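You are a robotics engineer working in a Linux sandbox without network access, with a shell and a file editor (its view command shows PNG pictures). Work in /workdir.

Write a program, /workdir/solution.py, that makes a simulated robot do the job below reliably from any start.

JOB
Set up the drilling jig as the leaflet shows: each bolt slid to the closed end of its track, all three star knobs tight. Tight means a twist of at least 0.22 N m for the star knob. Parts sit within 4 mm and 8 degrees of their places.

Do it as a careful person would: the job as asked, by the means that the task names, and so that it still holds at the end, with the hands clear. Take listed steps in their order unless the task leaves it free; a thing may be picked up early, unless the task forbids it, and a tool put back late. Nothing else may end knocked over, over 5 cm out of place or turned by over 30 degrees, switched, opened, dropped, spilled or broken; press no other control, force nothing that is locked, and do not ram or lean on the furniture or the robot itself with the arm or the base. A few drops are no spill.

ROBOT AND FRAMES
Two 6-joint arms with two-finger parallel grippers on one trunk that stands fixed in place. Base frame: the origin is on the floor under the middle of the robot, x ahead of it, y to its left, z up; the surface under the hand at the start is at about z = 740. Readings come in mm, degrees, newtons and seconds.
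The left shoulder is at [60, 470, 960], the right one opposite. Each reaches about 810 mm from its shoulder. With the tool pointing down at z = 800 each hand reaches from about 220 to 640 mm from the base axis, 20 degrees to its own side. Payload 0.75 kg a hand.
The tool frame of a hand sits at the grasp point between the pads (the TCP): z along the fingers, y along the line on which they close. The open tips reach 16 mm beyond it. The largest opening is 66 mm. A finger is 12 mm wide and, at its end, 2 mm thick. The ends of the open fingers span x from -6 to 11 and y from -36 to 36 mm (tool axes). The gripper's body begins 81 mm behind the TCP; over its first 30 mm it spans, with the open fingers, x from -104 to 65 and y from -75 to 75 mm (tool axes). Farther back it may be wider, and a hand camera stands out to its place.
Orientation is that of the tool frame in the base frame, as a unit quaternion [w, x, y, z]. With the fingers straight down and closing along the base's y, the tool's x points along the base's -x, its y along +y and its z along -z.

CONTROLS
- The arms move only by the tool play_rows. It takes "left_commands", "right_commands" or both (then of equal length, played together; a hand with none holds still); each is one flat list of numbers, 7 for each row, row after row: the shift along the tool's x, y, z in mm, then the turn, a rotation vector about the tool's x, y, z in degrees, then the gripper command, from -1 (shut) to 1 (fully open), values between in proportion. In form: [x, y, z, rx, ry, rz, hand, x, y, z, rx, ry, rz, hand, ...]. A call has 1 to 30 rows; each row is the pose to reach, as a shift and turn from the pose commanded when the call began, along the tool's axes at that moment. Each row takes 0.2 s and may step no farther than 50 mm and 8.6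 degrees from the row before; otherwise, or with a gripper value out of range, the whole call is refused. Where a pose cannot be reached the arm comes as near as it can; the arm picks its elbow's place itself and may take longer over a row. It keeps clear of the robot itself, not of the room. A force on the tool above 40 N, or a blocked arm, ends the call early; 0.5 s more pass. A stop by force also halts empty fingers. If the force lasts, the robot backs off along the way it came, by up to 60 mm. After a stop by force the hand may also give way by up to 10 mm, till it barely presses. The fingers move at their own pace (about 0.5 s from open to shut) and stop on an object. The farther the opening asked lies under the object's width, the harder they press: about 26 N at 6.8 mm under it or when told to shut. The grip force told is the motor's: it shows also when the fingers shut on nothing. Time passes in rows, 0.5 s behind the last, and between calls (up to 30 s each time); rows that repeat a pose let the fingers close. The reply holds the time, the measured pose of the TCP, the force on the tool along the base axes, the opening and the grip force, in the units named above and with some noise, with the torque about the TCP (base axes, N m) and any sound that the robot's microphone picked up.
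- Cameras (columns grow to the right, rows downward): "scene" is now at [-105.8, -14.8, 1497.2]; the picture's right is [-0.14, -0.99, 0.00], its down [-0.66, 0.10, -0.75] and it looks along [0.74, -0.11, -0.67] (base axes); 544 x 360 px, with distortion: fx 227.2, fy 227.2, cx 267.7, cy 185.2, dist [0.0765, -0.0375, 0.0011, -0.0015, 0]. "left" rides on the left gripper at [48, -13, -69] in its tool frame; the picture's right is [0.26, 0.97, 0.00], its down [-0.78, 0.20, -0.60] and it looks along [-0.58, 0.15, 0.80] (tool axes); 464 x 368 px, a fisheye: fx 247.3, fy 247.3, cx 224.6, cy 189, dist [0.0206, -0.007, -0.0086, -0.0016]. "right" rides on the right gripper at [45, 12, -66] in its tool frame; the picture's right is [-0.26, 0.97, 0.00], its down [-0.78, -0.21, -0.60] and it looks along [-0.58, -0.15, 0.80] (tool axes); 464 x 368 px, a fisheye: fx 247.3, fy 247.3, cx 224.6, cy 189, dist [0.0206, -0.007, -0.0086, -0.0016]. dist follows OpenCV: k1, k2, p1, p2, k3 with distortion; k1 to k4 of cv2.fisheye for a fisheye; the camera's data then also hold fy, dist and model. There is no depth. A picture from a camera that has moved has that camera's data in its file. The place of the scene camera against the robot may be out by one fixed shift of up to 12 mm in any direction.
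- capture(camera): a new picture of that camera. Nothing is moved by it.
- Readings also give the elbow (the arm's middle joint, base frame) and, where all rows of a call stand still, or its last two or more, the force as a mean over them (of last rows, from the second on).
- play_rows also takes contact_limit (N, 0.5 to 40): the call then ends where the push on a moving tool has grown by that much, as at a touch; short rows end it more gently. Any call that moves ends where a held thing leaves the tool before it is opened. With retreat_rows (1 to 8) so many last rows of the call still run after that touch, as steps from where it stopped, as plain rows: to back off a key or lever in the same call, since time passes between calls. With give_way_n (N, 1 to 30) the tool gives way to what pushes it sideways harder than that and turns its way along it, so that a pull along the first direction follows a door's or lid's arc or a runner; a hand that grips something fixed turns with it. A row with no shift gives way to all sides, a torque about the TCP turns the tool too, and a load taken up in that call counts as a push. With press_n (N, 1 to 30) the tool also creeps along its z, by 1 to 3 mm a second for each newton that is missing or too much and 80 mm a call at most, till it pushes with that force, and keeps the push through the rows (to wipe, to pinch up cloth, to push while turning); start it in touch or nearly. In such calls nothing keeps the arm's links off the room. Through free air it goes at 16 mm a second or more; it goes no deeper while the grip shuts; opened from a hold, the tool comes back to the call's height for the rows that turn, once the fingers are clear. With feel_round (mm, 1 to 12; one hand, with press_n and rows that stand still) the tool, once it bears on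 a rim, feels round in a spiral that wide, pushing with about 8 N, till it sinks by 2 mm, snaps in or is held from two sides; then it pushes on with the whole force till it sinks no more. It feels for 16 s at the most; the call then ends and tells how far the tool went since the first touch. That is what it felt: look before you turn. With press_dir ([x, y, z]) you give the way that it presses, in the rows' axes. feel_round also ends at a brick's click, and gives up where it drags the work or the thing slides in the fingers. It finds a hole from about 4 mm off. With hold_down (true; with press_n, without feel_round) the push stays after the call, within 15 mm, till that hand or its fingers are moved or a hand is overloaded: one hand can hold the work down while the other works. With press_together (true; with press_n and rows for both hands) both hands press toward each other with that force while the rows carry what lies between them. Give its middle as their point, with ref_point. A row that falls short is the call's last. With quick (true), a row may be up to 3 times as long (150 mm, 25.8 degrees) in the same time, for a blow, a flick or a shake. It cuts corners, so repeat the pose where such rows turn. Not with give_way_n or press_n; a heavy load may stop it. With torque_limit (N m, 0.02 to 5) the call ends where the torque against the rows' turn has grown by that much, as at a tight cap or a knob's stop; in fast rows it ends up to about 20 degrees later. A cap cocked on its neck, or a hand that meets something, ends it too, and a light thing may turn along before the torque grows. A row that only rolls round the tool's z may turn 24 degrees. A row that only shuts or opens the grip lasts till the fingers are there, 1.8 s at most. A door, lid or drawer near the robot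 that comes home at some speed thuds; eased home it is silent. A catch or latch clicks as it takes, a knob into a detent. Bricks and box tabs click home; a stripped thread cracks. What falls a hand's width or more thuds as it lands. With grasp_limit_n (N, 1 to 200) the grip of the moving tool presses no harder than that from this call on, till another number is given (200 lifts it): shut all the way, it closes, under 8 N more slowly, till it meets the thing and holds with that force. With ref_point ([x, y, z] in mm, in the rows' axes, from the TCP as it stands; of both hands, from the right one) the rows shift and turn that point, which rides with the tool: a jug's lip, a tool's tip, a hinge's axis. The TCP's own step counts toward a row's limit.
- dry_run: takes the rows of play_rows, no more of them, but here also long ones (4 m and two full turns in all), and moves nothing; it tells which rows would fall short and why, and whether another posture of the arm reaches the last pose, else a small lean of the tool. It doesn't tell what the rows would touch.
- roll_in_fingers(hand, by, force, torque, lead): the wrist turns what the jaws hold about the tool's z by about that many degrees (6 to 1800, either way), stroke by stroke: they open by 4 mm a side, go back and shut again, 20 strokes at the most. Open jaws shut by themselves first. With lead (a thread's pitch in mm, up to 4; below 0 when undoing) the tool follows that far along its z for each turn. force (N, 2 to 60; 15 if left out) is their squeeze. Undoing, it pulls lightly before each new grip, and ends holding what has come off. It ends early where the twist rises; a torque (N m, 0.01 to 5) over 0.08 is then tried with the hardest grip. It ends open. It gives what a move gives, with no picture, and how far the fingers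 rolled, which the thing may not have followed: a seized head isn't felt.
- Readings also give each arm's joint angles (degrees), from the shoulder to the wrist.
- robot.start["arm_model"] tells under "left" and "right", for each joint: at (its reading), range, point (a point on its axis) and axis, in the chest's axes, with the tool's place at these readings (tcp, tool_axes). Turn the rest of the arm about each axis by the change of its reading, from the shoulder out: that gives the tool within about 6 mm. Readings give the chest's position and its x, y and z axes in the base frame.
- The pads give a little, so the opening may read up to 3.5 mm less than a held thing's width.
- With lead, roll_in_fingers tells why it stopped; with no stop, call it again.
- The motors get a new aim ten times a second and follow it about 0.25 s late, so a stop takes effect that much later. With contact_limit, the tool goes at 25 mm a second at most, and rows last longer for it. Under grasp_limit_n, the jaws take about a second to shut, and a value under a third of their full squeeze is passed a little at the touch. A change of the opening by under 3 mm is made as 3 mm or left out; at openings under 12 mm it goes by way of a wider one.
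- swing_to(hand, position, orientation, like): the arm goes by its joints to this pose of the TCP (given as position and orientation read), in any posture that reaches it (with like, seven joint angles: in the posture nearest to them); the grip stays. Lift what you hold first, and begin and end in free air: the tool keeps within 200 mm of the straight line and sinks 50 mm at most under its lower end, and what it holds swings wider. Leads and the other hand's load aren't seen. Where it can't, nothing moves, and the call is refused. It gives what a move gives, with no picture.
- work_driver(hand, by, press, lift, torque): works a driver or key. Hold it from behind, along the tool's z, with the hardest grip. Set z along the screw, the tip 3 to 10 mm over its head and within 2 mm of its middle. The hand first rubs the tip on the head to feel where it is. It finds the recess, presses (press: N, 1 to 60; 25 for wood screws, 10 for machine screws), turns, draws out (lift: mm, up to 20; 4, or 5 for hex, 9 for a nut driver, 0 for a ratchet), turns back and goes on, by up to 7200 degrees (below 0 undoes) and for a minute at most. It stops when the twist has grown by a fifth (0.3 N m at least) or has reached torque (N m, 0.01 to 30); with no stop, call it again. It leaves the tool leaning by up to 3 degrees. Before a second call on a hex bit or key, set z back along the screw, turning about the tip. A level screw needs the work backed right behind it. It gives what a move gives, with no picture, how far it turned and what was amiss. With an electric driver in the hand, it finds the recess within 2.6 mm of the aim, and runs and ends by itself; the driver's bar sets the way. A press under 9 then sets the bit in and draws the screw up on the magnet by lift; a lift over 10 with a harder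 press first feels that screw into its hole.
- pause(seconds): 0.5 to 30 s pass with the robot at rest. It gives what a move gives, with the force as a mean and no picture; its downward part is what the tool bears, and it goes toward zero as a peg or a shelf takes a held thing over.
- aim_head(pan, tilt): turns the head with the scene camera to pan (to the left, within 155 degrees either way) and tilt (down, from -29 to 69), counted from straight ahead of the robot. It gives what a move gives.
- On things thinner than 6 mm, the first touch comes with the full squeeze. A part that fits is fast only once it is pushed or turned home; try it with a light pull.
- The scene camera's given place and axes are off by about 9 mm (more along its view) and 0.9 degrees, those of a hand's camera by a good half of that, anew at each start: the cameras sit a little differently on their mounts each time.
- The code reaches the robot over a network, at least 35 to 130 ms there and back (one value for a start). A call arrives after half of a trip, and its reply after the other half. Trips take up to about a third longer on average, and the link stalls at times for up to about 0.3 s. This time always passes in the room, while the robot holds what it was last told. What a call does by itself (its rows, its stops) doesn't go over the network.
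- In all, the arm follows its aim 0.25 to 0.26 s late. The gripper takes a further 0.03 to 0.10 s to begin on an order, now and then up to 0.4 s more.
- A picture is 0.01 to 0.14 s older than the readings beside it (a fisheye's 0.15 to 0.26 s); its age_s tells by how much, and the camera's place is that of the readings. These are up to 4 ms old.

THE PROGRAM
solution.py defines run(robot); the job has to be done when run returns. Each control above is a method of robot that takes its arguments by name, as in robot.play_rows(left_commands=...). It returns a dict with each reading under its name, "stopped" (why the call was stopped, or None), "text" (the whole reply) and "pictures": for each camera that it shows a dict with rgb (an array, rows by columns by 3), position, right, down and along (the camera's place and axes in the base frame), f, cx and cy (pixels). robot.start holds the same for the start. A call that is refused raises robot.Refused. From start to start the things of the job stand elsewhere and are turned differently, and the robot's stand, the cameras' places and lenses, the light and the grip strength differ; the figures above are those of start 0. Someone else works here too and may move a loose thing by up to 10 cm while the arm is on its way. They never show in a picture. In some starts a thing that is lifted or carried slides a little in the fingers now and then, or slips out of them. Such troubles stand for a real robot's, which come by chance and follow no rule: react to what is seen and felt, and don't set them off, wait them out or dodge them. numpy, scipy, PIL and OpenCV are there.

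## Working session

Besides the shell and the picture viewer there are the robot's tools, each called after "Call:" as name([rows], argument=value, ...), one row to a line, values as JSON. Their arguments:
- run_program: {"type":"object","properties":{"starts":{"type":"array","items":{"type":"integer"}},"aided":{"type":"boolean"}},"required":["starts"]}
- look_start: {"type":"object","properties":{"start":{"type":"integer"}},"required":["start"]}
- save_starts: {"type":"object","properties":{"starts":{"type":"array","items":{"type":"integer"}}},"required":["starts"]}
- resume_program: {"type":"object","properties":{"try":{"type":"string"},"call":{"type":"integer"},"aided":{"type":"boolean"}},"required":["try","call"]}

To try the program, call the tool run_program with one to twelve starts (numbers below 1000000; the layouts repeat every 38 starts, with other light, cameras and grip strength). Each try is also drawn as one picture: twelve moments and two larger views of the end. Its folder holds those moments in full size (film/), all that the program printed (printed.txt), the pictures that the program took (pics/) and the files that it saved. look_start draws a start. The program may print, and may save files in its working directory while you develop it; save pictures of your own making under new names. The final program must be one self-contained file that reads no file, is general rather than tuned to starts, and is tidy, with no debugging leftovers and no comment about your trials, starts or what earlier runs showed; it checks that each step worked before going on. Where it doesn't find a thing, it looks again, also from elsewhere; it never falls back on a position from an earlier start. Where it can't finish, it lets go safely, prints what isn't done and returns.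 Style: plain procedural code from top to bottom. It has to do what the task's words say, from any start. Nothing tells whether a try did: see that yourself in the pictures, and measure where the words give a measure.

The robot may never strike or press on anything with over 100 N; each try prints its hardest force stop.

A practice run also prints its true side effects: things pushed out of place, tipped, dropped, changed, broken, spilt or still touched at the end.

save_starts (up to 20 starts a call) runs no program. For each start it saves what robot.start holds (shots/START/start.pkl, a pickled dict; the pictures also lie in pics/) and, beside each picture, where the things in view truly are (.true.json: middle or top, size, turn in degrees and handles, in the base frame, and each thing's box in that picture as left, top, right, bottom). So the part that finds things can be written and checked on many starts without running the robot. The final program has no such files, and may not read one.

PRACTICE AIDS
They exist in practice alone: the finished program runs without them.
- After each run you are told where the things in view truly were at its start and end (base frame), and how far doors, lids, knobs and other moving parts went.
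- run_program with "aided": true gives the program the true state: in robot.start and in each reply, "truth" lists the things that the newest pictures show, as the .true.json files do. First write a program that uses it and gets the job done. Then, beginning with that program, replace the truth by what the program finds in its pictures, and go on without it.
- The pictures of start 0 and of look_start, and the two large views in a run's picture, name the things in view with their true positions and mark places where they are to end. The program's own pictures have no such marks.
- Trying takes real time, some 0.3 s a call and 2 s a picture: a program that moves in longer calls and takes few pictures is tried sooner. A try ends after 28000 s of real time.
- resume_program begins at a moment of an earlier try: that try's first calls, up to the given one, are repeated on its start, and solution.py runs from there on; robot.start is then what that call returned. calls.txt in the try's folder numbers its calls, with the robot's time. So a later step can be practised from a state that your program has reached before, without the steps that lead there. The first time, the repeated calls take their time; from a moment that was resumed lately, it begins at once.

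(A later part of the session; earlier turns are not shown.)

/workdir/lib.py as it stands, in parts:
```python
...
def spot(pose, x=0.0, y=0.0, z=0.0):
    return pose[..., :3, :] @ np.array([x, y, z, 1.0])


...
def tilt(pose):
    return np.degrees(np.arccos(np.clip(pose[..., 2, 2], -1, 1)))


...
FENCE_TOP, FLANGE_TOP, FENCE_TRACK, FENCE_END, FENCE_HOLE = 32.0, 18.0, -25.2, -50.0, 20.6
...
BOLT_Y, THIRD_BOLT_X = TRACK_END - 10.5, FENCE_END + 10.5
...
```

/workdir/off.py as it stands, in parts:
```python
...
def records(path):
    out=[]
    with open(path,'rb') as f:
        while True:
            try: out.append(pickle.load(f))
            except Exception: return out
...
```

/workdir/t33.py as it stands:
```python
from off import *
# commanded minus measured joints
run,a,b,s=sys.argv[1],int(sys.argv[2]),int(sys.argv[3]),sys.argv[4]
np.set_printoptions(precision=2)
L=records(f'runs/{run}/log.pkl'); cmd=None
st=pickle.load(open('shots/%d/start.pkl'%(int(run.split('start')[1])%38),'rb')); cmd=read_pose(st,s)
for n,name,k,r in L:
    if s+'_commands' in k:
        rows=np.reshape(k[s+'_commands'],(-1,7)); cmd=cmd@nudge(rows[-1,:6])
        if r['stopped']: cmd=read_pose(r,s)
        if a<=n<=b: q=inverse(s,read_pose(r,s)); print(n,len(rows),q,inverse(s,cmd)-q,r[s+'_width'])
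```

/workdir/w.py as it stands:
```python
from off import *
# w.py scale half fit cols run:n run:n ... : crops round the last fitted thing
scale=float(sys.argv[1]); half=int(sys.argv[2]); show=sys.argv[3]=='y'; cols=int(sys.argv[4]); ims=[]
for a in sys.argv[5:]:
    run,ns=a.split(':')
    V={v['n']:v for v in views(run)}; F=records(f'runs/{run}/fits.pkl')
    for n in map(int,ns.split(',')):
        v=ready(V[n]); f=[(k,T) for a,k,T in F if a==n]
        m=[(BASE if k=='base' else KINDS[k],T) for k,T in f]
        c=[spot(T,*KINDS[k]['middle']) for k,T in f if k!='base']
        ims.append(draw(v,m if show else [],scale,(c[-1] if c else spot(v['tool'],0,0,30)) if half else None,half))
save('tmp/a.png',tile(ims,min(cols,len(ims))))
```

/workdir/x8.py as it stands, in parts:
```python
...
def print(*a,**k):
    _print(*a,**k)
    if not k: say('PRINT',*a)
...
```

```bash
cd /workdir; cat n.sh; grep -n -B8 -m2 "did not get" runs/035_start12/notes.txt | cut -c1-200; echo; grep -B6 -A3 "PRINT Tr" runs/035_start15/notes.txt | cut -c1-260; echo; for s in 12 13 14 15; do grep -E "FEED|FOLLOW|NOSE|BACK|leads" runs/035_start$s/notes.txt | cut -c1-260; echo; done
```

```text
#!/bin/bash
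# n.sh run from-pattern [lines]
awk -v p="$2" '$0~p{f=1} f' runs/$1/notes.txt | grep -v 'checkpoint\|^ *File\|^ *~\|^ *\^' | cut -c1-${4:-150} | sed -E 's/ +/ /g; s/\[ /[/g; s/ \]/]/g; s/\.([] ])/\1/g; s/^\[([0-9]+) [0-9]+s\]/\1/' | head -n ${3:-90}
333-[611 937s]  knob [-1.  -1.  -1.1  0.  -0.7 27.5] 0.72 [-0.8  0.3]
334-[612 939s]    true insert [ 20 -43  20] -90 0; fence [ 1 49 42] 1 0; bolt [-100   66   39] -5 0; knob [-100   66   62] 115 0; knob [99 69 62] -152 0;
335-[612 939s] checkpoint 612 cpu 57
336-[612 939s] STEP the third bolt
337-[612 939s] take bolt left cost 7.45 grip 67 lean 35.76 to (array([355., -30., 766.]), 0)
338-[615 955s]   LATE [-1.8  1.4  1.5  4.6 -2.6 -0.3] [-0.5  1.  -0.7  1.2  0.3 -0.3] 30
339-[616 955s]  loose bolt True [370.4 219.6 744. ] moved [-0.6  1.2 -0.7 -0.6  2.7 -0.1] m 0.65 tilt 93.5
340-[617 956s]   LATE [ -1.    7.7  -0.3  15.9  -0.9 -12.1] [-2.3  2.4  0.8  3.  -1.7 -0.6] 4
341:[617 956s] PRINT Trouble: the left arm did not get where it was sent
342-[623 971s]  base [-3.9 -0.1  0.6  0.1 -0.6 -0.3] 0.72 [8.1 6.9]
343-[623 971s]    fence [ 0.   0.3  0.  -0.1 -0.1  0.2] 0.62
344-[623 971s] checkpoint 623 cpu 58
345-[623 971s] STEP the third bolt
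346-[623 971s] take bolt left cost 8.08 grip 67 lean 38.5 to (array([345., -30., 766.]), 0)
347-[625 982s]   LATE [-4.   3.7  0.2  8.  -2.2 -0.6] [ 0.2 -0.1 -0.   0.  -0.3 -0.7] 30
348:[625 982s] PRINT Trouble: the left arm did not get where it was sent

[609 961s]   LATE [ 0.6  2.5  2.5 -0.  -4.4  0.9] [ 0.5  3.1  2.3  0.1 -3.3  1. ] 1
[610 962s]   LATE [ 0.6  2.5  2.5 -0.  -4.4  0.9] [ 1.1  5.   4.3  0.1 -4.   1. ] 1
[611 963s]   LATE [ 0.6  2.5  2.5 -0.  -4.4  0.9] [ 1.6  5.   5.   0.1 -4.   1. ] 1
[612 963s]   LATE [-0.   2.4  2.2  0.2 -4.3  0.5] [ 2.2  5.   5.   0.1 -4.   1. ] 1
[613 966s]   LATE [-0.1  2.6  2.3  0.  -4.6  0.3] [ 2.2  5.   5.   0.3 -4.   1. ] 12
[619 976s]   LATE [-0.2  3.2  5.6  0.  -8.2  0.3] [ 2.1  5.   5.   0.3 -4.   1. ] 13
[619 976s] PRINT Trouble: the left arm did not get where it was sent
[621 979s]  base [ 0.5 -1.7  0.5 -0.5 -0.4  0.3] 0.75 [7.7 7.6]
[621 979s]    fence [ 0.5 -0.4 -0.1  0.1 -0.1  0.4] 0.74
[621 979s] place cost 2.67 staying 4.43
--
[717 1136s]  took False w 56.1
[717 1136s] take stop left cost 1.26 grip 61 lean 35.16 to None
[720 1144s]  loose stop True [329.2 -95.3 761.8] moved [-0.7  2.4  1.5  0.2 -0.2  0. ] m 0.87 tilt 43.98
[726 1151s]  took True w 35.3
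[726 1151s] checkpoint 726 cpu 82
[727 1153s]   <play_rows> stopped in row 5 (left hand): the held thing left the tool 
[727 1153s] PRINT Trouble: the left arm was stopped (stopped in row 5 (left hand): the held thing left the tool; the commanded pose is now the measured one)
[729 1157s]  base [ 0.5 -3.5  0.1 -0.5 -0.6  0.1] 0.71 [7.6 7. ]
[729 1157s]    fence [ 0.5 -0.4 -0.1  0.1 -0.1  0.4] 0.68
[738 1173s] parts fe 0.62 kn 0.81 kn 0.76 bo 0.59 bo 0.53 bo 0.54 in 0.61 kn 0.71 st 0.81

[95 202s]  leads [-5.8 -6.2 -6.3 -5.8 -5.8 -6.2 -6.3 -5.8] [-0.4  0.1  4.  -0.   0.5  0. ]
[153 276s]  FEED -1.1/2.0(1.8,6.1) -0.0/-0.5(1.1,7.1) 1.0/-1.8(0.8,7.1) 1.7/-1.7(0.9,7.1) 2.2/-1.5(0.7,7.1) 3.7/-1.7(1.0,7.1) 5.8/-1.5(1.0,7.1) 7.4/-1.5(0.9,7.1) 8.4/-1.3(1.5,7.1) 9.8/-1.2(1.0,7.1) 11.1/-1.0(1.4,7.1) 12.2/-1.2(1.1,7.1)
[154 276s]  NOSE [ 1.4 12.6 -1.  -0.5]
[159 284s]  FOLLOW 12.6/-1.0(0.7,7.1) 14.2/-0.3(2.4,7.1) 17.0/0.3(2.6,7.1) 23.4/0.9(2.1,7.1) 24.4/1.2(1.6,7.1) 28.0/1.5(1.5,7.1)
[160 284s]  NOSE [ 0.4 28.3  1.4 -0.2]
[233 393s]  FEED 0.8/3.3(-0.9,6.1) 3.9/2.5(-0.8,7.1) 4.3/0.6(-0.8,7.1) 8.6/0.5(-1.5,7.1) 12.1/0.9(0.1,7.1)
[234 393s]  NOSE [-0.  12.2  0.8  0. ]
[236 396s]  FOLLOW 12.2/0.8(-1.7,7.1) 20.4/1.8(-0.7,7.1) 26.3/1.7(-1.7,7.1)
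[237 396s]  NOSE [-0.2 26.3  1.4 -0.1]
[279 453s]  leads [-25.2   0.3] [ 1.  -2.1 19.5  0.1 -7.3 -0.2]
[297 468s]  leads [-12.8   2.5] [ 2.5  1.5 26.8  0.1 -4.4  0.1]
[315 484s]  leads [  0.7 -10.3] [ 1.2  0.9 27.   0.4  3.1 -0.1]
[332 501s]  leads [-15.2   2.7] [ 0.4 -1.8 25.7  0.1 -5.1  0.1]
[362 531s]  leads [-5.7 -4.8] [ 1.8 -1.8 26.3  1.1 -0.2 -0. ]
[406 591s]  leads [-5.3] [-0.3  2.1  8.7  0.1  0.3  0. ]
[542 817s]  leads [-8.4] [ 0.1  0.4  5.6  0.4 -0.3 -0.2]

[116 249s]  leads [-6.8 -4.8 -5.  -7.  -6.8 -4.8 -5.  -7. ] [-0.   0.   4.1 -0.3 -2.3  0. ]
[189 379s]  FEED -1.2/3.0(0.6,6.5) 0.9/2.1(0.0,6.8) 3.9/1.6(-0.6,6.8) 6.3/1.0(0.8,6.8) 5.8/0.8(0.2,7.2) 6.9/0.7(0.7,6.8) 9.3/0.7(0.5,7.2) 10.9/1.2(-0.6,6.8) 7.0/0.5(0.6,6.8) 9.0/-0.3(0.2,7.2) 11.5/-1.1(0.8,7.2) 14.2/-1.0(-0.7,7.2)
[190 379s]  NOSE [-0.8 15.3 -2.2 -0.6]
[194 386s]  FOLLOW 15.3/-2.2(0.5,7.2) 17.1/-2.2(1.5,7.2) 20.4/-1.9(0.5,7.2) 24.7/-1.8(0.2,7.2) 29.3/-1.9(-0.2,7.2)
[195 386s]  NOSE [-1.1 29.1 -1.9 -0.1]
[249 457s]  FEED 0.4/1.6(-1.1,6.5) 3.1/0.5(-0.5,6.8) 6.2/-0.1(-0.5,6.8) 9.5/-0.1(-0.2,6.8) 11.7/0.3(0.1,6.8)
[250 457s]  NOSE [ 0.3 11.8  0.3 -0.2]
[254 464s]  FOLLOW 11.8/0.3(-1.6,6.8) 16.2/0.4(0.5,7.2) 20.1/0.4(2.0,6.8) 23.5/0.5(1.0,6.8) 26.8/0.8(-0.1,7.2)
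[255 464s]  NOSE [-0.9 25.4  1.  -0.6]
[302 527s]  leads [-5.5 -5.6] [-0.9 -0.8 26.6 -0.4  0.  -0.2]
[352 608s]  leads [-4.9] [ 1.   2.   9.1 -0.8  0.4 -0.2]
[442 760s]  leads [-6.5] [0.  0.5 7.5 0.7 0.9 0.2]
[546 929s]  FEED -0.4/2.9(-0.4,6.5) 3.3/2.4(-1.0,7.2) 4.0/0.7(0.3,7.2) 5.7/0.0(0.7,7.2) 10.2/-0.5(-1.0,7.2) 13.4/-0.1(-0.9,7.2)
[547 929s]  NOSE [ 0.7 13.   0.6 -0.1]
[550 934s]  FOLLOW 13.0/0.6(-0.8,7.2) 17.1/0.7(-0.3,7.2) 23.1/0.6(-0.5,7.2) 28.0/0.4(-1.1,7.2)
[551 934s]  NOSE [ 0.1 27.7  0.4  0.1]
[635 1049s]  leads [-4.9] [ 1.7 -1.4 27.1 -0.5 -0.3 -0.6]
[734 1216s]  leads [-7.] [-1.   0.   7.  -0.1 -1.  -0.4]

[117 211s]  leads [-3.5 -3.8 -4.2 -3.9 -3.5 -3.8 -4.2 -3.9] [-0.8  0.1  6.1 -0.4  0.4 -0.2]
[187 326s]  FEED -1.0/3.1(-0.7,6.3) 2.3/1.8(-0.4,7.0) 4.1/1.7(0.1,7.0) 5.0/1.3(1.0,7.0) 4.5/1.4(-0.1,7.0) 5.0/1.4(0.5,7.0) 5.2/1.4(-0.1,7.0) 6.6/0.0(0.1,7.0) 9.3/-0.0(0.1,7.0) 11.9/-0.1(0.3,7.0)
[188 326s]  NOSE [-1.2 11.1  0.6 -0.5]
[191 331s]  FOLLOW 11.1/0.6(-0.5,7.0) 17.5/0.9(-0.4,7.0) 22.2/1.1(-1.1,7.0) 27.6/1.0(-0.9,7.0)
[192 331s]  NOSE [-0.9 26.7  1.  -0.4]
[254 409s]  FEED -0.8/3.3(0.1,6.3) 2.6/1.1(-0.6,7.0) 3.7/1.5(0.5,7.0) 5.2/1.6(-0.8,7.0) 6.0/1.7(-1.3,7.0) 5.9/1.5(-0.1,7.0) 6.0/0.9(0.6,7.0) 7.4/0.5(0.6,7.4) 8.7/0.5(0.5,7.4) 11.3/0.2(-0.0,7.4) 14.8/-0.1(-0.2,7.4)
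[255 409s]  NOSE [ 2.8 14.7 -1.3 -0.5]
[258 414s]  FOLLOW 14.7/-1.3(0.5,7.4) 18.3/-0.6(1.2,7.4) 23.3/-0.3(0.1,7.0) 28.8/-0.2(0.2,7.0)
[259 414s]  NOSE [ 2.  28.9 -0.8 -0.4]
[327 494s]  leads [-17.2  -0.4] [-0.3  1.4 23.1  0.4 -4.8  0.1]
[344 509s]  leads [-16.8   0.2] [ 1.6  1.  23.6  0.1 -4.9 -0.1]
[357 520s]  leads [-6.7 -4.8] [ 1.   1.7 26.1  0.3 -0.6  0.2]
[423 626s]  leads [-5.1] [-1.1 -0.6  8.9 -1.5  0.8 -0.1]
[515 776s]  leads [-8.2] [-0.1  1.3  5.8 -0.3 -0.5 -0.7]
[651 992s]  FEED 0.4/1.7(0.7,6.3) 1.8/0.5(0.5,7.0) 3.1/-0.7(0.9,7.4) 3.6/-0.7(1.5,7.4) 6.4/-0.5(0.5,7.0) 8.7/-0.6(-0.2,7.0) 11.6/-0.5(-0.2,7.0)
[652 992s]  NOSE [-0.2 10.9 -1.4 -0.7]
[656 999s]  FOLLOW 10.9/-1.4(0.1,7.0) 14.8/-1.1(0.8,7.0) 18.1/-0.5(-0.9,7.0) 23.5/-0.6(-0.2,7.0) 28.8/-0.6(-1.0,7.0)
[657 999s]  NOSE [ 0.1 29.  -0.4  0. ]
[708 1071s]  leads [-4.4] [-0.1 -1.1 27.6 -0.5  0.4 -0.1]
[765 1174s]  leads [-5.7] [-0.8 -2.2  8.3 -0.4 -0.3  0. ]

[133 277s]  leads [-5.2 -5.  -7.6 -7.9 -5.2 -5.  -7.6 -7.9] [-0.1 -1.7  3.6 -3.  -0.3  0. ]
[181 344s]  FEED 0.2/2.9(2.0,5.9) 2.2/2.3(0.1,6.9) 4.1/1.1(0.2,6.9) 4.6/0.6(2.1,6.9) 6.1/0.8(0.9,6.9) 7.2/0.5(1.3,6.9) 8.8/0.5(1.3,6.9) 9.2/0.2(2.2,7.3) 9.5/0.1(1.6,6.9) 11.1/0.1(1.2,6.9) 12.2/0.1(1.2,6.9)
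[182 344s]  NOSE [ 0.4 11.6 -0.  -0.2]
[185 349s]  FOLLOW 11.6/-0.0(0.4,6.9) 18.3/0.4(1.3,6.9) 22.1/0.2(1.8,7.3) 27.2/0.3(1.4,6.9)
[186 349s]  NOSE [ 0.3 26.1  0.3 -0. ]
[253 437s]  FEED 0.8/3.7(2.5,5.9) 1.3/2.6(2.1,6.9) 2.4/1.9(1.4,6.9) 2.8/0.2(1.4,6.9) 5.0/-0.2(0.3,6.9) 6.0/-0.0(1.1,6.9) 7.2/-0.1(2.3,6.9) 7.8/-0.1(1.6,6.9) 9.0/-0.2(0.9,6.9) 9.8/-0.2(2.2,6.9) 9.5/-0.2(2.6,6.9) 10.1/-0.2(2.2,6.9) 10.5/-0.1(2.0,6.9) 10.6/-0.1(2
[254 437s]  NOSE [-1.2 11.9 -0.1 -0.2]
[258 444s]  FOLLOW 11.9/-0.1(2.2,6.9) 15.4/0.5(2.5,6.9) 17.7/0.4(1.9,6.9) 21.4/0.2(0.6,6.9) 25.3/0.4(2.0,6.9)
[259 444s]  NOSE [-0.5 25.1  0.5 -0.4]
[325 537s]  leads [ -0.5 -18.2] [-0.4  3.8 21.5  3.2  5.1 -1.2]
[334 545s]  leads [-0.2 -8.8] [-1.9  0.3 27.4  0.2  2.5  0.4]
[351 561s]  leads [ -0.5 -16.8] [ 1.1  0.9 23.4 -0.1  4.7 -0.9]
[392 604s]  leads [-6.2 -4.1] [-0.7 -3.1 26.6  0.6 -0.6  0.2]
[437 672s]  leads [-5.6] [-1.9 -0.5  8.4 -0.1  1.6 -0.3]
[540 837s]  leads [-6.7] [-1.8 -0.7  7.3 -0.3  0.1 -0.1]
[665 1038s]  FEED 0.7/2.5(-0.4,6.3) 2.9/2.1(0.2,6.9) 3.3/0.3(1.5,6.9) 3.4/0.1(1.5,6.9) 3.6/-0.4(1.3,7.3) 3.6/-0.8(2.0,7.3) 6.1/-1.6(0.6,6.9) 11.1/-1.9(0.2,6.9) 13.8/-1.9(0.3,6.9)
[666 1038s]  NOSE [-2.2 14.  -2.8 -0.3]
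[670 1046s]  FOLLOW 14.0/-2.8(0.7,6.9) 14.6/-2.5(0.9,6.9) 18.4/-2.4(1.3,6.9) 21.6/-2.4(0.2,7.3) 27.0/-2.1(0.7,6.9)
[671 1046s]  NOSE [-2.2 27.4 -2.3 -0.1]
[768 1223s]  leads [-4.] [-1.9 -1.2 28.   0.9  0.   0.2]
[807 1280s]  leads [-5.6] [-1.7  0.9  8.4  0.7  0.4 -0.1]
```

```bash
cd /workdir; ./n.sh 035_start12 'STEP the fence' 75; ./n.sh 035_start14 'STEP the fence' 45;
```

```text
256 STEP the fence
256 take fence right cost 0.01 grip 10 lean 1.43 to None
258 loose fence True [491.6 -324.2 763.5] moved [2.3 -2.1 2.1 -0.8 0.3 0.7] m 0.72 tilt 0.57
262 took True w 29.9
264 load fence w 29.9 moved [0.4 -0.1 0.2 0.2 0.3 -0] m 0.53
264 base [-0.5 2.2 -1.7 -0 -0.1 0.1] 0.88 [8.5 8.9]
268 load fence w 29.9 moved [0.2 -0 0.1 0.1 -0.1 -0] m 0.54
268 base [-0.6 0.5 -2.1 0 -0.1 -0.1] 0.89 [8.9 8.9]
268 hover 0 0 0 [-1.1 -2.6 1.5 -0.4 -0.1 0]
268 sink [-1.1 -2.6 1.5 -0.4 -0.1 0] -2.48
271 sink [0.8 1.4 0.3 0.1 -0.6 0] -2.01
274 sink [-0.6 0.1 -2.5 -0.2 -0.4 -0.1] -1.85
275 sink [0.2 1.2 -2.3 0 -0.7 -0.1] 0.83
276 sink [0.2 1.5 -2.6 0.2 -0.7 -0.1] 3.12
277 sink [-0.3 1.9 -4.4 0.2 -0.8 0] 3.77
278 sink [-5 1.3 -12 -0.4 0 0.2] -3.81
279 load fence w 29.9 moved [1.2 0 -0.7 -0.1 -6.9 -0.3] m 0.54
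279 base [0.4 -1.4 -1.7 -0.1 -0.2 0.2] 0.86 [9 8.3]
279 leads [-25.2 0.3] [1 -2.1 19.5 0.1 -7.3 -0.2]
283 load fence w 29.9 moved [0.2 -0 0 0 -0 -0] m 0.59
283 base [-0.1 0.7 -2.3 -0.1 -0 -0.1] 0.88 [8.6 8.9]
283 hover 0 0 0 [-0.5 -0.9 9.7 -0.6 -0.1 0.1]
283 sink [-0.5 -0.9 9.7 -0.6 -0.1 0.1] -0.23
286 sink [-0.7 -0.2 4.7 -0.5 0.1 0.1] -3.25
289 sink [0 -0.3 1.6 -0.5 0.1 -0.1] -4.03
290 sink [1.5 1.1 1.6 -0.1 -0.3 0.1] -1.59
293 sink [-1.2 -1.1 -1.7 -0.6 0.3 0] -1.63
294 sink [-0.2 -0 -1.8 -0.3 0.1 -0] 0.76
295 sink [0.5 0.5 -3.6 -0.3 -0 -0] 1.49
296 sink [0.2 0.6 -5.2 -0.2 0.1 -0] 2.41
297 load fence w 29.9 moved [0.7 0 -0.3 0 -4 -0.1] m 0.59
297 base [-0.1 -0.4 -2.4 -0.1 0 0] 0.85 [8.5 8.8]
297 leads [-12.8 2.5] [2.5 1.5 26.8 0.1 -4.4 0.1]
303 load fence w 29.9 moved [0.2 0 -0.1 -0 -0.2 0] m 0.61
303 base [0.1 0.4 -2.7 -0 -0.1 0.1] 0.88 [8.6 8.9]
303 hover 1.6 0 0 [-0.4 -0.7 4.6 0.2 -0.2 0.1]
303 sink [-0.4 -0.7 4.6 0.2 -0.2 0.1] -1.08
306 sink [-0.2 0.4 2.7 0.2 -0.2 -0.1] -0.8
309 sink [0.6 0.6 1.4 0.2 -0.5 0] 0.5
312 sink [-0.9 -0.4 -1.6 -0.2 -0.2 -0] 0.51
313 sink [-0.6 -0.5 -3.8 -0.3 -0.2 -0.2] 0.8
314 sink [-0.1 0 -4.9 -0.2 -0.1 -0.2] 2.27
315 load fence w 29.9 moved [-0.7 -0 0.3 -0 3.6 -0.1] m 0.61
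315 base [-0 -0.5 -2.8 -0.1 -0.1 -0] 0.86 [8.7 8.7]
315 leads [0.7 -10.3] [1.2 0.9 27 0.4 3.1 -0.1]
320 load fence w 29.9 moved [-0 -0 -0.1 -0 0.6 0.1] m 0.58
320 base [-0 -0 -2.5 -0.1 -0.1 0] 0.87 [8.5 8.8]
320 hover -1.6 0 0 [-1.5 -1.7 3.7 0.1 0.6 0.1]
320 sink [-1.5 -1.7 3.7 0.1 0.6 0.1] -2.19
323 sink [-1.5 0.1 2.4 0.2 0.5 0.1] -0.94
326 sink [0.8 0.6 1.8 0.3 -0.1 0.1] 0.99
329 sink [0.1 -0 0.3 0.2 -0 -0.2] 1.97
330 sink [0.9 1 -0.1 0.4 -0.3 -0.2] 4.05
331 sink [-2.6 0.5 -5.4 0 0.1 0] -1.26
332 load fence w 29.9 moved [0.9 0 -0.5 0 -5 -0] m 0.6
332 base [-0.4 0.1 -2.5 -0.1 -0 -0] 0.88 [8.9 8.9]
332 leads [-15.2 2.7] [0.4 -1.8 25.7 0.1 -5.1 0.1]
337 load fence w 29.9 moved [0.1 0 -0.1 -0 -0 -0] m 0.61
337 base [0.4 -0 -2.5 -0 -0.1 -0] 0.87 [8.6 8.6]
337 hover 0 1.6 0 [0.2 -1.4 3.5 -0.3 -0.2 -0.2]
337 sink [0.2 -1.4 3.5 -0.3 -0.2 -0.2] -1.19
340 sink [-1.6 -0.4 1.9 -0.2 0.1 0.2] -0.33
343 sink [2.7 1 1.6 0.1 -0.6 -0.5] 1.38
346 sink [1.9 0.9 1.6 0.2 -0.4 -0.1] 4.76
347 sink [1.7 1.5 1 0.3 -0.6 0] 4.12
348 sink [0.6 0.7 0.7 0 -0.4 0.2] 3.83
353 load fence w 29.9 moved [0.1 -0.3 0.1 -1 -0.1 0.1] m 0.61
353 base [0.2 -0.1 -2.9 -0 -0.1 0] 0.86 [8.5 8.7]
353 hover 0 -1.6 0 [0.9 -0 5 0.6 -1.2 0.3]
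353 sink [0.9 -0 5 0.6 -1.2 0.3] -1.25
356 sink [0.1 0.4 2 0.5 -0.9 -0.1] -1.87
357 sink [0.5 0.7 0.5 0.6 -0.9 0] -0.91
360 sink [-0.2 -0.5 -2.7 0.4 -0.8 -0.2] -1.09
361 sink [-0.4 -1.1 -4.9 0.3 -0.8 -0.2] -0.78
362 load fence w 29.9 moved [0.1 0.1 -0.1 0 0 0] m 0.6
277 STEP the fence
277 take fence right cost 0.07 grip 10 lean 0.17 to None
280 loose fence True [525 -278.8 765] moved [-1.5 0.1 -0.7 0.5 0 -0.1] m 0.8 tilt 0.61
284 took True w 30.0
286 load fence w 30.0 moved [-0.4 0.1 0.8 0.4 0.3 -0.4] m 0.61
286 base [1.1 2.5 1.1 -0.1 0.1 0] 0.94 [9 9.3]
291 load fence w 30.0 moved [-0.2 0 0.2 0.1 -0 0] m 0.62
291 base [-0.3 0.6 0.1 0.1 0.2 0] 0.95 [9 9.5]
291 hover 0 0 0 [-3 -1.7 5.8 -0.6 0.5 -0]
291 sink [-3 -1.7 5.8 -0.6 0.5 -0] -3.6
294 sink [-0.5 -1 4.4 -0.2 0.1 0.2] -2.22
297 sink [1.3 1 2.8 0.1 -0.4 -0.2] -1.21
300 sink [-0.3 -0.2 0.7 0.2 0 0] -1.26
301 sink [0.1 0.3 0.2 0.3 -0.1 0] 0.74
302 sink [0.4 0.7 0.1 0.3 -0.1 0] 3.14
305 sink [0.1 0.4 -0.7 0.4 -0.2 -0] 4.74
306 sink [-0.3 -0.6 -0.6 0.2 -0 -0.2] 4.84
307 sink [-0.8 -1.2 -0.7 0.2 0 -0.3] 4.69
312 load fence w 30.0 moved [-0.3 -0.3 0.6 -1.3 -0 0] m 0.61
312 base [0.6 -0.7 1 -0.1 0.1 0] 0.92 [8.6 9.5]
312 hover 0 0 0 [-2.3 -0.1 6.3 0 1.5 -0]
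312 sink [-2.3 -0.1 6.3 0 1.5 -0] -1.17
315 sink [-0.4 -1.3 2.5 -0.3 1.3 0.1] -2.14
318 sink [0.4 0.8 1.1 0.4 1 0.1] -1.06
321 sink [0.2 0.1 0.5 0.1 1.1 -0.3] 0.99
322 sink [0.4 0.6 0.4 0.2 1 -0] 3.39
325 sink [-0 -0 0.5 -0 1.2 0.1] 5.78
326 sink [-1.1 -3.3 -9.1 -0.9 1.4 0.1] -3.78
327 load fence w 30.0 moved [1.2 0.2 -0.5 0.9 -5.5 0] m 0.61
327 base [0.1 1.2 -0.2 0.2 0.2 0.2] 0.93 [9 9.4]
327 leads [-17.2 -0.4] [-0.3 1.4 23.1 0.4 -4.8 0.1]
332 load fence w 30.0 moved [0 -0 0.1 0.1 -0 -0] m 0.61
332 base [-0.5 -1.3 0.9 -0.1 0.1 -0.2] 0.94 [8.8 9.4]
332 hover 1.6 0 0 [-1.6 0.5 4.3 -0.6 0.4 -0]
332 sink [-1.6 0.5 4.3 -0.6 0.4 -0] -2.51
335 sink [-1.1 -0.1 2.5 -0.7 0.4 0.1] -1.25
338 sink [0.7 -0.9 0 -0.9 -0.2 -0.2] -1.24
340 sink [0.2 0.6 -0.8 -0.4 0 -0] 0.33
341 sink [0.3 0.7 -1.4 -0.4 -0.2 -0] 2.3
342 sink [0.3 0.7 -2 -0.3 -0.1 0.1] 4.18
343 sink [-0 -3.1 -8.8 -1 0.1 -0.2] -2.65
344 load fence w 30.0 moved [1.2 0 -0.5 -0.1 -5.9 0.1] m 0.62
344 base [-0 0.7 0.6 0.1 0.2 -0] 0.94 [9 9.5]
344 leads [-16.8 0.2] [1.6 1 23.6 0.1 -4.9 -0.1]
349 load fence w 30.0 moved [0.2 -0 -0.1 -0 -0 -0] m 0.61
```

```bash
cd /workdir; cat off.py | head -60; cat src/c_vision.py | sed -n 60,150p
```

```text
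from lib import *
import lib; lib.say=lib.overlay=lambda *a:None
import pickle,sys,time,glob,json
np.set_printoptions(precision=1,suppress=True,linewidth=200)
def records(path):
    out=[]
    with open(path,'rb') as f:
        while True:
            try: out.append(pickle.load(f))
            except Exception: return out
def views(run): return records('/workdir/runs/%s/views.pkl'%run)
def ready(v):
    w=dict(v); w.update(develop(v,v['eye']))
    if v.get('mount') is not None: mask_fingers(w,v['mount'],v['width'])
    return w
def save(n,im): cv2.imwrite(n,np.ascontiguousarray(im[...,::-1]))
def draw(v,mts=(),scale=1.,around=None,half=60,mask=False):
    im=v['rgb'].copy()
    if mask: im[v['free']<.5]=im[v['free']<.5]//2+np.uint8([0,0,100])
    im=cv2.resize(im,None,fx=scale,fy=scale,interpolation=cv2.INTER_CUBIC)
    for m,T in mts:
        at=showing(v,m,T)[0]
        for u in pixels(v,apply(T,at)) if len(at) else []:
            x,y=np.round((u+.5)*scale-.5).astype(int)
            if 0<=x<im.shape[1]-1 and 0<=y<im.shape[0]-1: im[y:y+1+(scale>2),x:x+1+(scale>2)]=(0,255,0) if scale>1.2 else (255,0,255)
    if around is not None:
        u=(pixels(v,np.array([around],float))[0]*scale).astype(int); h=int(half*scale)
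        im=cv2.getRectSubPix(im,(2*h,2*h),(float(u[0]),float(u[1])))
    im=np.ascontiguousarray(im[::-1,::-1] if v['model']=='fisheye' else im)
    cv2.putText(im,str(v.get('n','')),(2,12),0,.45,(0,255,0))
    return im
def tile(ims,cols):
    h=max(i.shape[0] for i in ims); w=max(i.shape[1] for i in ims)
    W=np.zeros((h*((len(ims)+cols-1)//cols),w*cols,3),np.uint8)
    for k,i in enumerate(ims): W[k//cols*h:k//cols*h+i.shape[0],k%cols*w:k%cols*w+i.shape[1]]=i
    return W
def rectify(v,o,eu,ev,ur,vr,res,step=0):
    U,V=np.meshgrid(np.arange(ur[0],ur[1],res),np.arange(vr[1],vr[0],-res))
    uv=pixels(v,np.array(o)+U[...,None]*np.array(eu)+V[...,None]*np.array(ev)).astype(np.float32)
    im=cv2.remap(v['rgb'],uv,None,cv2.INTER_CUBIC); g=im.copy()
    if step:
        for u in np.arange(np.ceil(ur[0]/step)*step,ur[1],step):
            x=int(round((u-ur[0])/res)); cv2.line(g,(x,0),(x,im.shape[0]),(0,0,255),1); cv2.putText(im,'%g'%u,(x+2,10),0,.35,(0,255,0))
        for w in np.arange(np.ceil(vr[0]/step)*step,vr[1],step):
            y=int(round((vr[1]-w)/res)); cv2.line(g,(0,y),(im.shape[1],y),(0,0,255),1); cv2.putText(im,'%g'%w,(0,y-2),0,.35,(0,255,0))
    return cv2.addWeighted(g,.25,im,.75,0)
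def truth(s):
    seen={}
    for c in ('scene','left','right'):
        for t in json.load(open(f'/workdir/shots/{s%38}/pics/000_{c}.true.json'))['things']: seen[(t['name'],tuple(t['centre']))]=t
    return list(seen.values())
                        [24, 45, -42], [40, 130, -70], [-45, 130, -100]], float)
    dense = np.concatenate([np.linspace(a, b, 12) for a, b in zip(outline, np.roll(outline, -1, 0))])
    for s in (-1, 1):
        uv = project(view, apply(inv(mount), (dense + [0, width / 2, 0]) * [1, s, 1]))
        cv2.fillPoly(view['free'], [np.round(uv).astype(np.int32)], 0)


def blocked(points, rays, length, solids):
    """Whether the rays from the points run through one of the solids within that length."""
    hit = np.zeros(len(points), bool)
    for planes in solids:
        rate = rays @ planes[:, :3].T
        reach = -(points @ planes[:, :3].T + planes[:, 3] + 0.25) / np.where(np.abs(rate) < 1e-9, 1e-9, rate)
        enter = np.where(rate <= -1e-9, reach, 0).max(1)
        hit |= np.maximum(enter, 0) < np.minimum(np.where(rate > -1e-9, reach, 1e9).min(1), length)
    return hit


def showing(view, model, pose, screens=()):
    """The edge points of a shape that a camera can see: place, direction across, tint and length."""
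    eye = spot(inv(pose) @ view['eye'])
    facing = np.einsum('mfk,mk->mf', model['faces'], eye - model['at'])
    crease = (facing > 0).all(1)
    sharp = (model['faces'][:, 0] * model['faces'][:, 1]).sum(1) < 0.5
    keep = np.nonzero(~(facing < 0).all(1) & (~crease | sharp))[0]
    at, crease, plain = model['at'][keep], crease[keep], ~model['faces'][keep].any((1, 2))
    far = norm(eye - at, axis=1)
    rays = (eye - at) / far[:, None]
    crease |= ~plain & blocked(at, -rays, 1e3, model['solids'])
    across = np.cross(model['along'][keep], rays)
    length = norm(across, axis=1) * view['f'] / far
    across = unit(across) * np.where((across * model['inward'][keep]).sum(1) < 0, -1, 1)[:, None]
    weight = np.minimum(length / 4, 1.5) * np.where(crease, model['creases'], 1)
    seen = (weight > 0) & ~blocked(at, rays, far, model['solids'] + [planes @ pose for planes in screens])
    return at[seen], across[seen], (model['tint'][keep] * ~crease[:, None])[seen], weight[seen]


def trace(view, uv, normals, tints, reach):
    """For each point, how far along its normal the likeliest edge lies, and how clear that edge is."""
    steps = span(np.ceil(2 * reach) / 2 + 0.5, 0.5)
    probes = uv[:, None] + steps[:, None] * normals[:, None]
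    du, dv = (sample(slope, probes) for slope in view['slopes'])
    nu, nv = normals[:, 0, None, None], normals[:, 1, None, None]
    over, along, signed = du * nu + dv * nv, dv * nu - du * nv, tints.any(1)[:, None]
    rise = np.where(signed, (over * tints[:, None]).sum(2), norm(over, axis=2))
    skew = np.where(signed, np.abs((along * tints[:, None]).sum(2)), norm(along, axis=2))
    strength = np.maximum(rise - 1.2 * skew, 0) * (sample(view['free'], probes) > 0.5)
    peak = (rise[:, 1:-1] >= rise[:, :-2]) & (rise[:, 1:-1] > rise[:, 2:])
    merit = peak * (strength / (strength + 0.06))[:, 1:-1] * np.exp(-(steps[1:-1] / reach) ** 2)
    row, k = np.arange(len(uv)), merit.argmax(1) + 1
    a, b, c = rise[row, k - 1], rise[row, k], rise[row, k + 1]
    offset = steps[k] + 0.5 * np.clip(0.5 * (a - c) / np.minimum(a - 2 * b + c, -1e-9), -0.5, 0.5)
    found = (strength[row, k] * (merit.max(1) > 0)) ** 2
    return offset, found / (found + 0.025 ** 2)


def refine(views, model, pose, spread, reaches=(8, 5, 3, 2, 2), expected=None, screens=()):
    """Fit a shape to the edges in some views.

    The pose is believed to lie within spread (mm and degrees along its own axes) of the expected one.
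    The result holds the pose, the fit's information and the share of the edges that was found, on the
    whole, in the worst parts of the outline, and of the edges across its x and y.
    """
    expected = pose if expected is None else expected
    prior = np.diag(1 / np.square(spread)) if np.ndim(spread) == 1 else spread
    for reach in reaches:
        rows = [np.zeros((0, 10))]
        for view in views:
            at, across, tints, weight = showing(view, model, pose, screens)
            camera = inv(view['eye']) @ pose
            uv = project(view, apply(camera, at))
            free = sample(view['free'], uv[None])[0] > 0.9 if len(at) else []
            if not np.any(free):
                continue
            at, across, tints, uv = at[free], across[free], tints[free], uv[free]
            weight = weight[free] * sample(view['legible'], uv[None])[0]
            rates = np.stack([project(view, apply(camera, at + 0.05 * e)) - uv for e in np.eye(3)], 1) / 0.05
            sight = unit(at - spot(inv(camera)))
            tangent = unit(np.einsum('mk,mku->mu', np.cross(across, sight), rates))
            normals = tangent[:, ::-1] * [1, -1]
            pull = np.einsum('mku,mu->mk', rates, normals)
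            sign = np.sign((pull * across).sum(1))[:, None]
            offset, clear = trace(view, uv, normals * sign, tints, reach)
            bearing = np.arctan2(*(uv - uv.mean(0)).T)
            rows.append(np.c_[pull * sign, np.radians(np.cross(at, pull * sign)), offset, clear, weight, bearing])
        rows = np.concatenate(rows)
        slope, (offset, clear, weight, bearing) = rows[:, :6], rows[:, 6:].T
        step, home = np.zeros(6), gap(pose, expected)
        for scale in np.geomspace(reach / 2, max(0.35, reach / 8), 6):
            trust = weight * clear / (1 + ((slope @ step - offset) / scale) ** 2) / max(scale, 0.5) ** 2 / 8
            information = slope.T @ (slope * trust[:, None])
```

```bash
cd /workdir; python w.py 2 0 y 2 035_start12:268 035_start14:291
```

```text
(no output)
```

View /workdir/tmp/a.png

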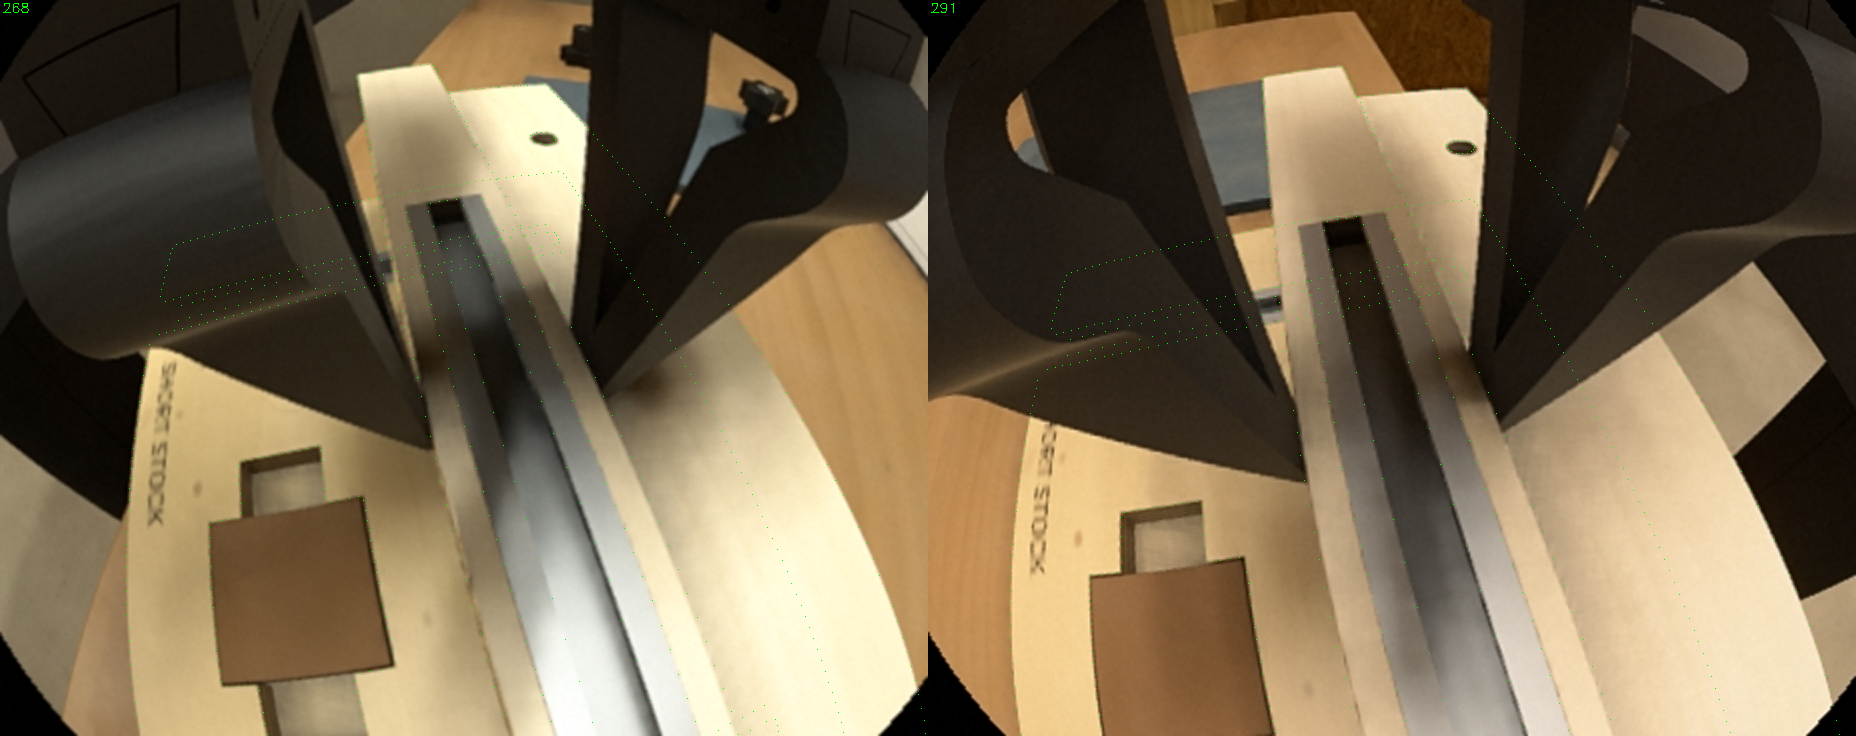

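```bash
cd /workdir; cat > t41.py <<'EOF'
from off import *
import re
for run in sys.argv[1:]:
    F=records(f'runs/{run}/fits.pkl'); L=open(f'runs/{run}/notes.txt').read().split('\n')
    on=False; print(run)
    for l in L:
        if 'STEP' in l: on='fence' in l
        if 'in track' in l and abs(float(re.findall(r'-?[\d.]+',l.split('in track')[1])[1]))<5: print('  ',l[:70])
        if on and ('leads' in l or 'seat' in l):
            n=int(l[1:].split()[0]); f=[T for a,k,T in F if a==n and k=='fence']; b=[T for a,k,T in F if a==n and k=='base']
            if not f: continue
            R=inv(b[-1])@f[0]; out=[]
            for x in (-100,100):
                p=spot(R,x,FENCE_HOLE,0); h=p[2]-58
                out.append('(%.1f %.1f | %.1f)'%(p[0]-x,p[1]-BOLT_Y,h))
            print('  ',n,*out,'tilt %.1f'%tilt(R))
EOF
python t41.py 035_start12 035_start13 035_start14 035_start15; grep -c hover runs/032_start*/notes.txt | tr '\n' ' '
```

```text
035_start12
   [179 310s]  in track [ 0.1  0.4  0.  -0.3  0.1 -0. ] 0.49
   [256 422s]  in track [-0.2  0.9  0.1  0.8 -0.2 -0. ] 0.65
   279 (1.9 -1.7 | -25.2) (0.3 -2.5 | 0.3) tilt 7.3
   297 (2.8 1.3 | -12.8) (2.2 1.6 | 2.5) tilt 4.4
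   315 (1.4 1.0 | 0.7) (1.1 0.7 | -10.3) tilt 3.2
   332 (0.7 -1.9 | -15.2) (-0.1 -1.6 | 2.7) tilt 5.1
   362 (1.8 -1.7 | -5.7) (1.8 -1.8 | -4.8) tilt 1.1
   378 (1.0 0.0 | -32.0) (1.0 -0.0 | -31.8) tilt 0.1
035_start13
   [214 411s]  in track [ 0.1  1.3  0.1  0.8  0.1 -0. ] 0.73
   [274 489s]  in track [-0.1  1.1  0.   0.8 -0.1 -0. ] 0.43
   302 (-0.8 -0.5 | -5.5) (-0.8 -1.0 | -5.6) tilt 0.4
   315 (0.4 0.1 | -32.0) (0.4 0.1 | -31.9) tilt 0.1
   [570 960s]  in track [-0.1 -0.   0.1 -0.3 -0.2 -0. ] 0.7
035_start14
   [211 355s]  in track [-0.1  1.  -0.   0.7 -0.1  0. ] 0.67
   [277 438s]  in track [-0.2  1.1  0.1  0.6 -0.2 -0. ] 0.61
   327 (0.0 1.3 | -17.2) (-0.7 1.6 | -0.4) tilt 4.8
   344 (2.0 1.1 | -16.8) (1.2 0.9 | 0.2) tilt 4.9
   357 (1.0 1.4 | -6.7) (1.0 2.0 | -4.8) tilt 0.6
   372 (0.4 0.1 | -31.9) (0.4 0.1 | -31.9) tilt 0.1
   [680 1028s]  in track [-0.2 -0.   0.1 -0.2 -0.2 -0. ] 0.83
035_start15
   [205 374s]  in track [-0.2  1.2 -0.1  0.8 -0.2 -0. ] 0.41
   [279 469s]  in track [ 0.1  1.2 -0.   0.7  0.1 -0. ] 0.42
   325 (0.5 5.7 | -0.5) (-0.4 1.9 | -18.2) tilt 6.0
   334 (-1.9 -0.3 | -0.2) (-2.1 1.0 | -8.8) tilt 2.5
   351 (1.8 2.4 | -0.5) (1.1 -0.6 | -16.8) tilt 4.7
   392 (-0.8 -3.4 | -6.2) (-0.8 -2.8 | -4.1) tilt 0.8
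   411 (0.1 0.2 | -32.0) (0.1 -0.0 | -31.9) tilt 0.0
   [690 1073s]  in track [ 0.  -1.1 -0.   0.2  0.  -0. ] 0.3
   [741 1184s]  in track [ 0.1  2.  -0.   0.   0.1 -0. ] 0.3
runs/032_start0/notes.txt:6 runs/032_start1/notes.txt:5 runs/032_start10/notes.txt:10 runs/032_start11/notes.txt:6 runs/032_start2/notes.txt:8 runs/032_start3/notes.txt:8 runs/032_start4/notes.txt:12 runs/032_start5/notes.txt:4 runs/032_start6/notes.txt:2 runs/032_start7/notes.txt:8 runs/032_start8/notes.txt:7 runs/032_start9/notes.txt:4 
```

```bash
cd /workdir; grep -E "twist|stroke" runs/035_start14/notes.txt | tail -22 | cut -c1-80; n=$(grep twist runs/035_start14/notes.txt | tail -1 | sed -E 's/\[([0-9]+).*/\1/'); python t33.py 035_start14 $((n-6)) $n left | tail -7;  python t33.py 035_start14 $((n-6)) $n right | tail -7; ./n.sh 035_start14 'hover -1.6' 12
```

```text
[484 734s]   twist 111.79 0.35 35.5
[485 735s]   twist 115.81 0.46 35.5
[526 793s]   stroke 140.19 -0.03 35.9
[534 807s]   stroke 140.07 0.01 35.5
[542 819s]   stroke 140.16 0.05 35.9
[550 837s]   stroke 140.39 0.07 35.9
[559 855s]   stroke 140.5 -0.01 35.9
[567 874s]   stroke 140.26 0.03 35.5
[576 893s]   stroke 140.15 0.19 35.5
[585 905s]   stroke -117.82 -0.53 35.9
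[586 906s]   twist -115.75 0.41 35.9
[776 1192s]   stroke 140.41 0.06 35.5
[784 1204s]   stroke 140.1 0.05 35.5
[793 1219s]   stroke 140.42 0.03 35.9
[802 1233s]   stroke 140.34 0.05 35.5
[811 1248s]   stroke 140.16 0.1 35.9
[820 1262s]   stroke 140.65 0.03 35.9
[829 1280s]   stroke 44.1 -0.36 35.5
[830 1281s]   twist 46.86 0.29 35.5
[831 1282s]   twist 50.24 0.37 35.5
[832 1283s]   twist 54.19 0.38 35.5
[833 1284s]   twist 58.29 0.44 35.5
827 1 [  52.51   37.99   72.4    -0.41   70.28 -165.27] [-0.4  -0.99  0.09  0.13 -0.19  0.82] 55.9
828 1 [  52.53   37.93   72.42   -0.47   70.22 -165.23] [-0.42 -0.94  0.07  0.2  -0.13  0.78] 35.5
829 24 [52.86 37.89 72.6  -0.56 70.27 44.1 ] [0. 0. 0. 0. 0. 0.] 35.5
830 3 [52.92 37.92 72.54 -0.71 70.33 46.86] [-0.06 -0.03  0.06  0.15 -0.05  1.38] 35.5
831 3 [52.89 37.89 72.6  -0.61 70.23 50.24] [-0.03 -0.    0.    0.05  0.04  2.  ] 35.5
832 3 [52.93 37.87 72.64 -0.68 70.17 54.19] [-0.07  0.02 -0.03  0.12  0.11  2.05] 35.5
833 3 [52.91 37.9  72.58 -0.65 70.21 58.29] [-0.05 -0.01  0.02  0.1   0.06  1.95] 35.5
349 hover -1.6 0 0 [-2.3 0.1 2.9 0.1 0.5 0.1]
349 sink [-2.3 0.1 2.9 0.1 0.5 0.1] -2.35
352 sink [1 0.3 0.2 0.2 -0 -0.2] -1.62
355 sink [-0.3 2.1 -4 0.6 0.2 -0] -3.76
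356 sink [0.1 2.3 -5.7 0.7 0.2 0] -3.0
357 load fence w 30.0 moved [0 0 -0 -0 0 0] m 0.61
357 base [0.5 -0.8 0.6 -0.1 0.2 -0] 0.94 [9 9.5]
357 leads [-6.7 -4.8] [1 1.7 26.1 0.3 -0.6 0.2]
357 sink [-0.2 1.1 26.2 0.6 0.3 0.2] -3.08
359 sink [0.4 -0.2 23.6 0.4 0.2 0.2] -0.88
361 sink [0.2 -1 18.8 0.3 0.3 0] -0.72
363 sink [1 0.9 14.7 0.7 0.1 0.1] 0.38
```

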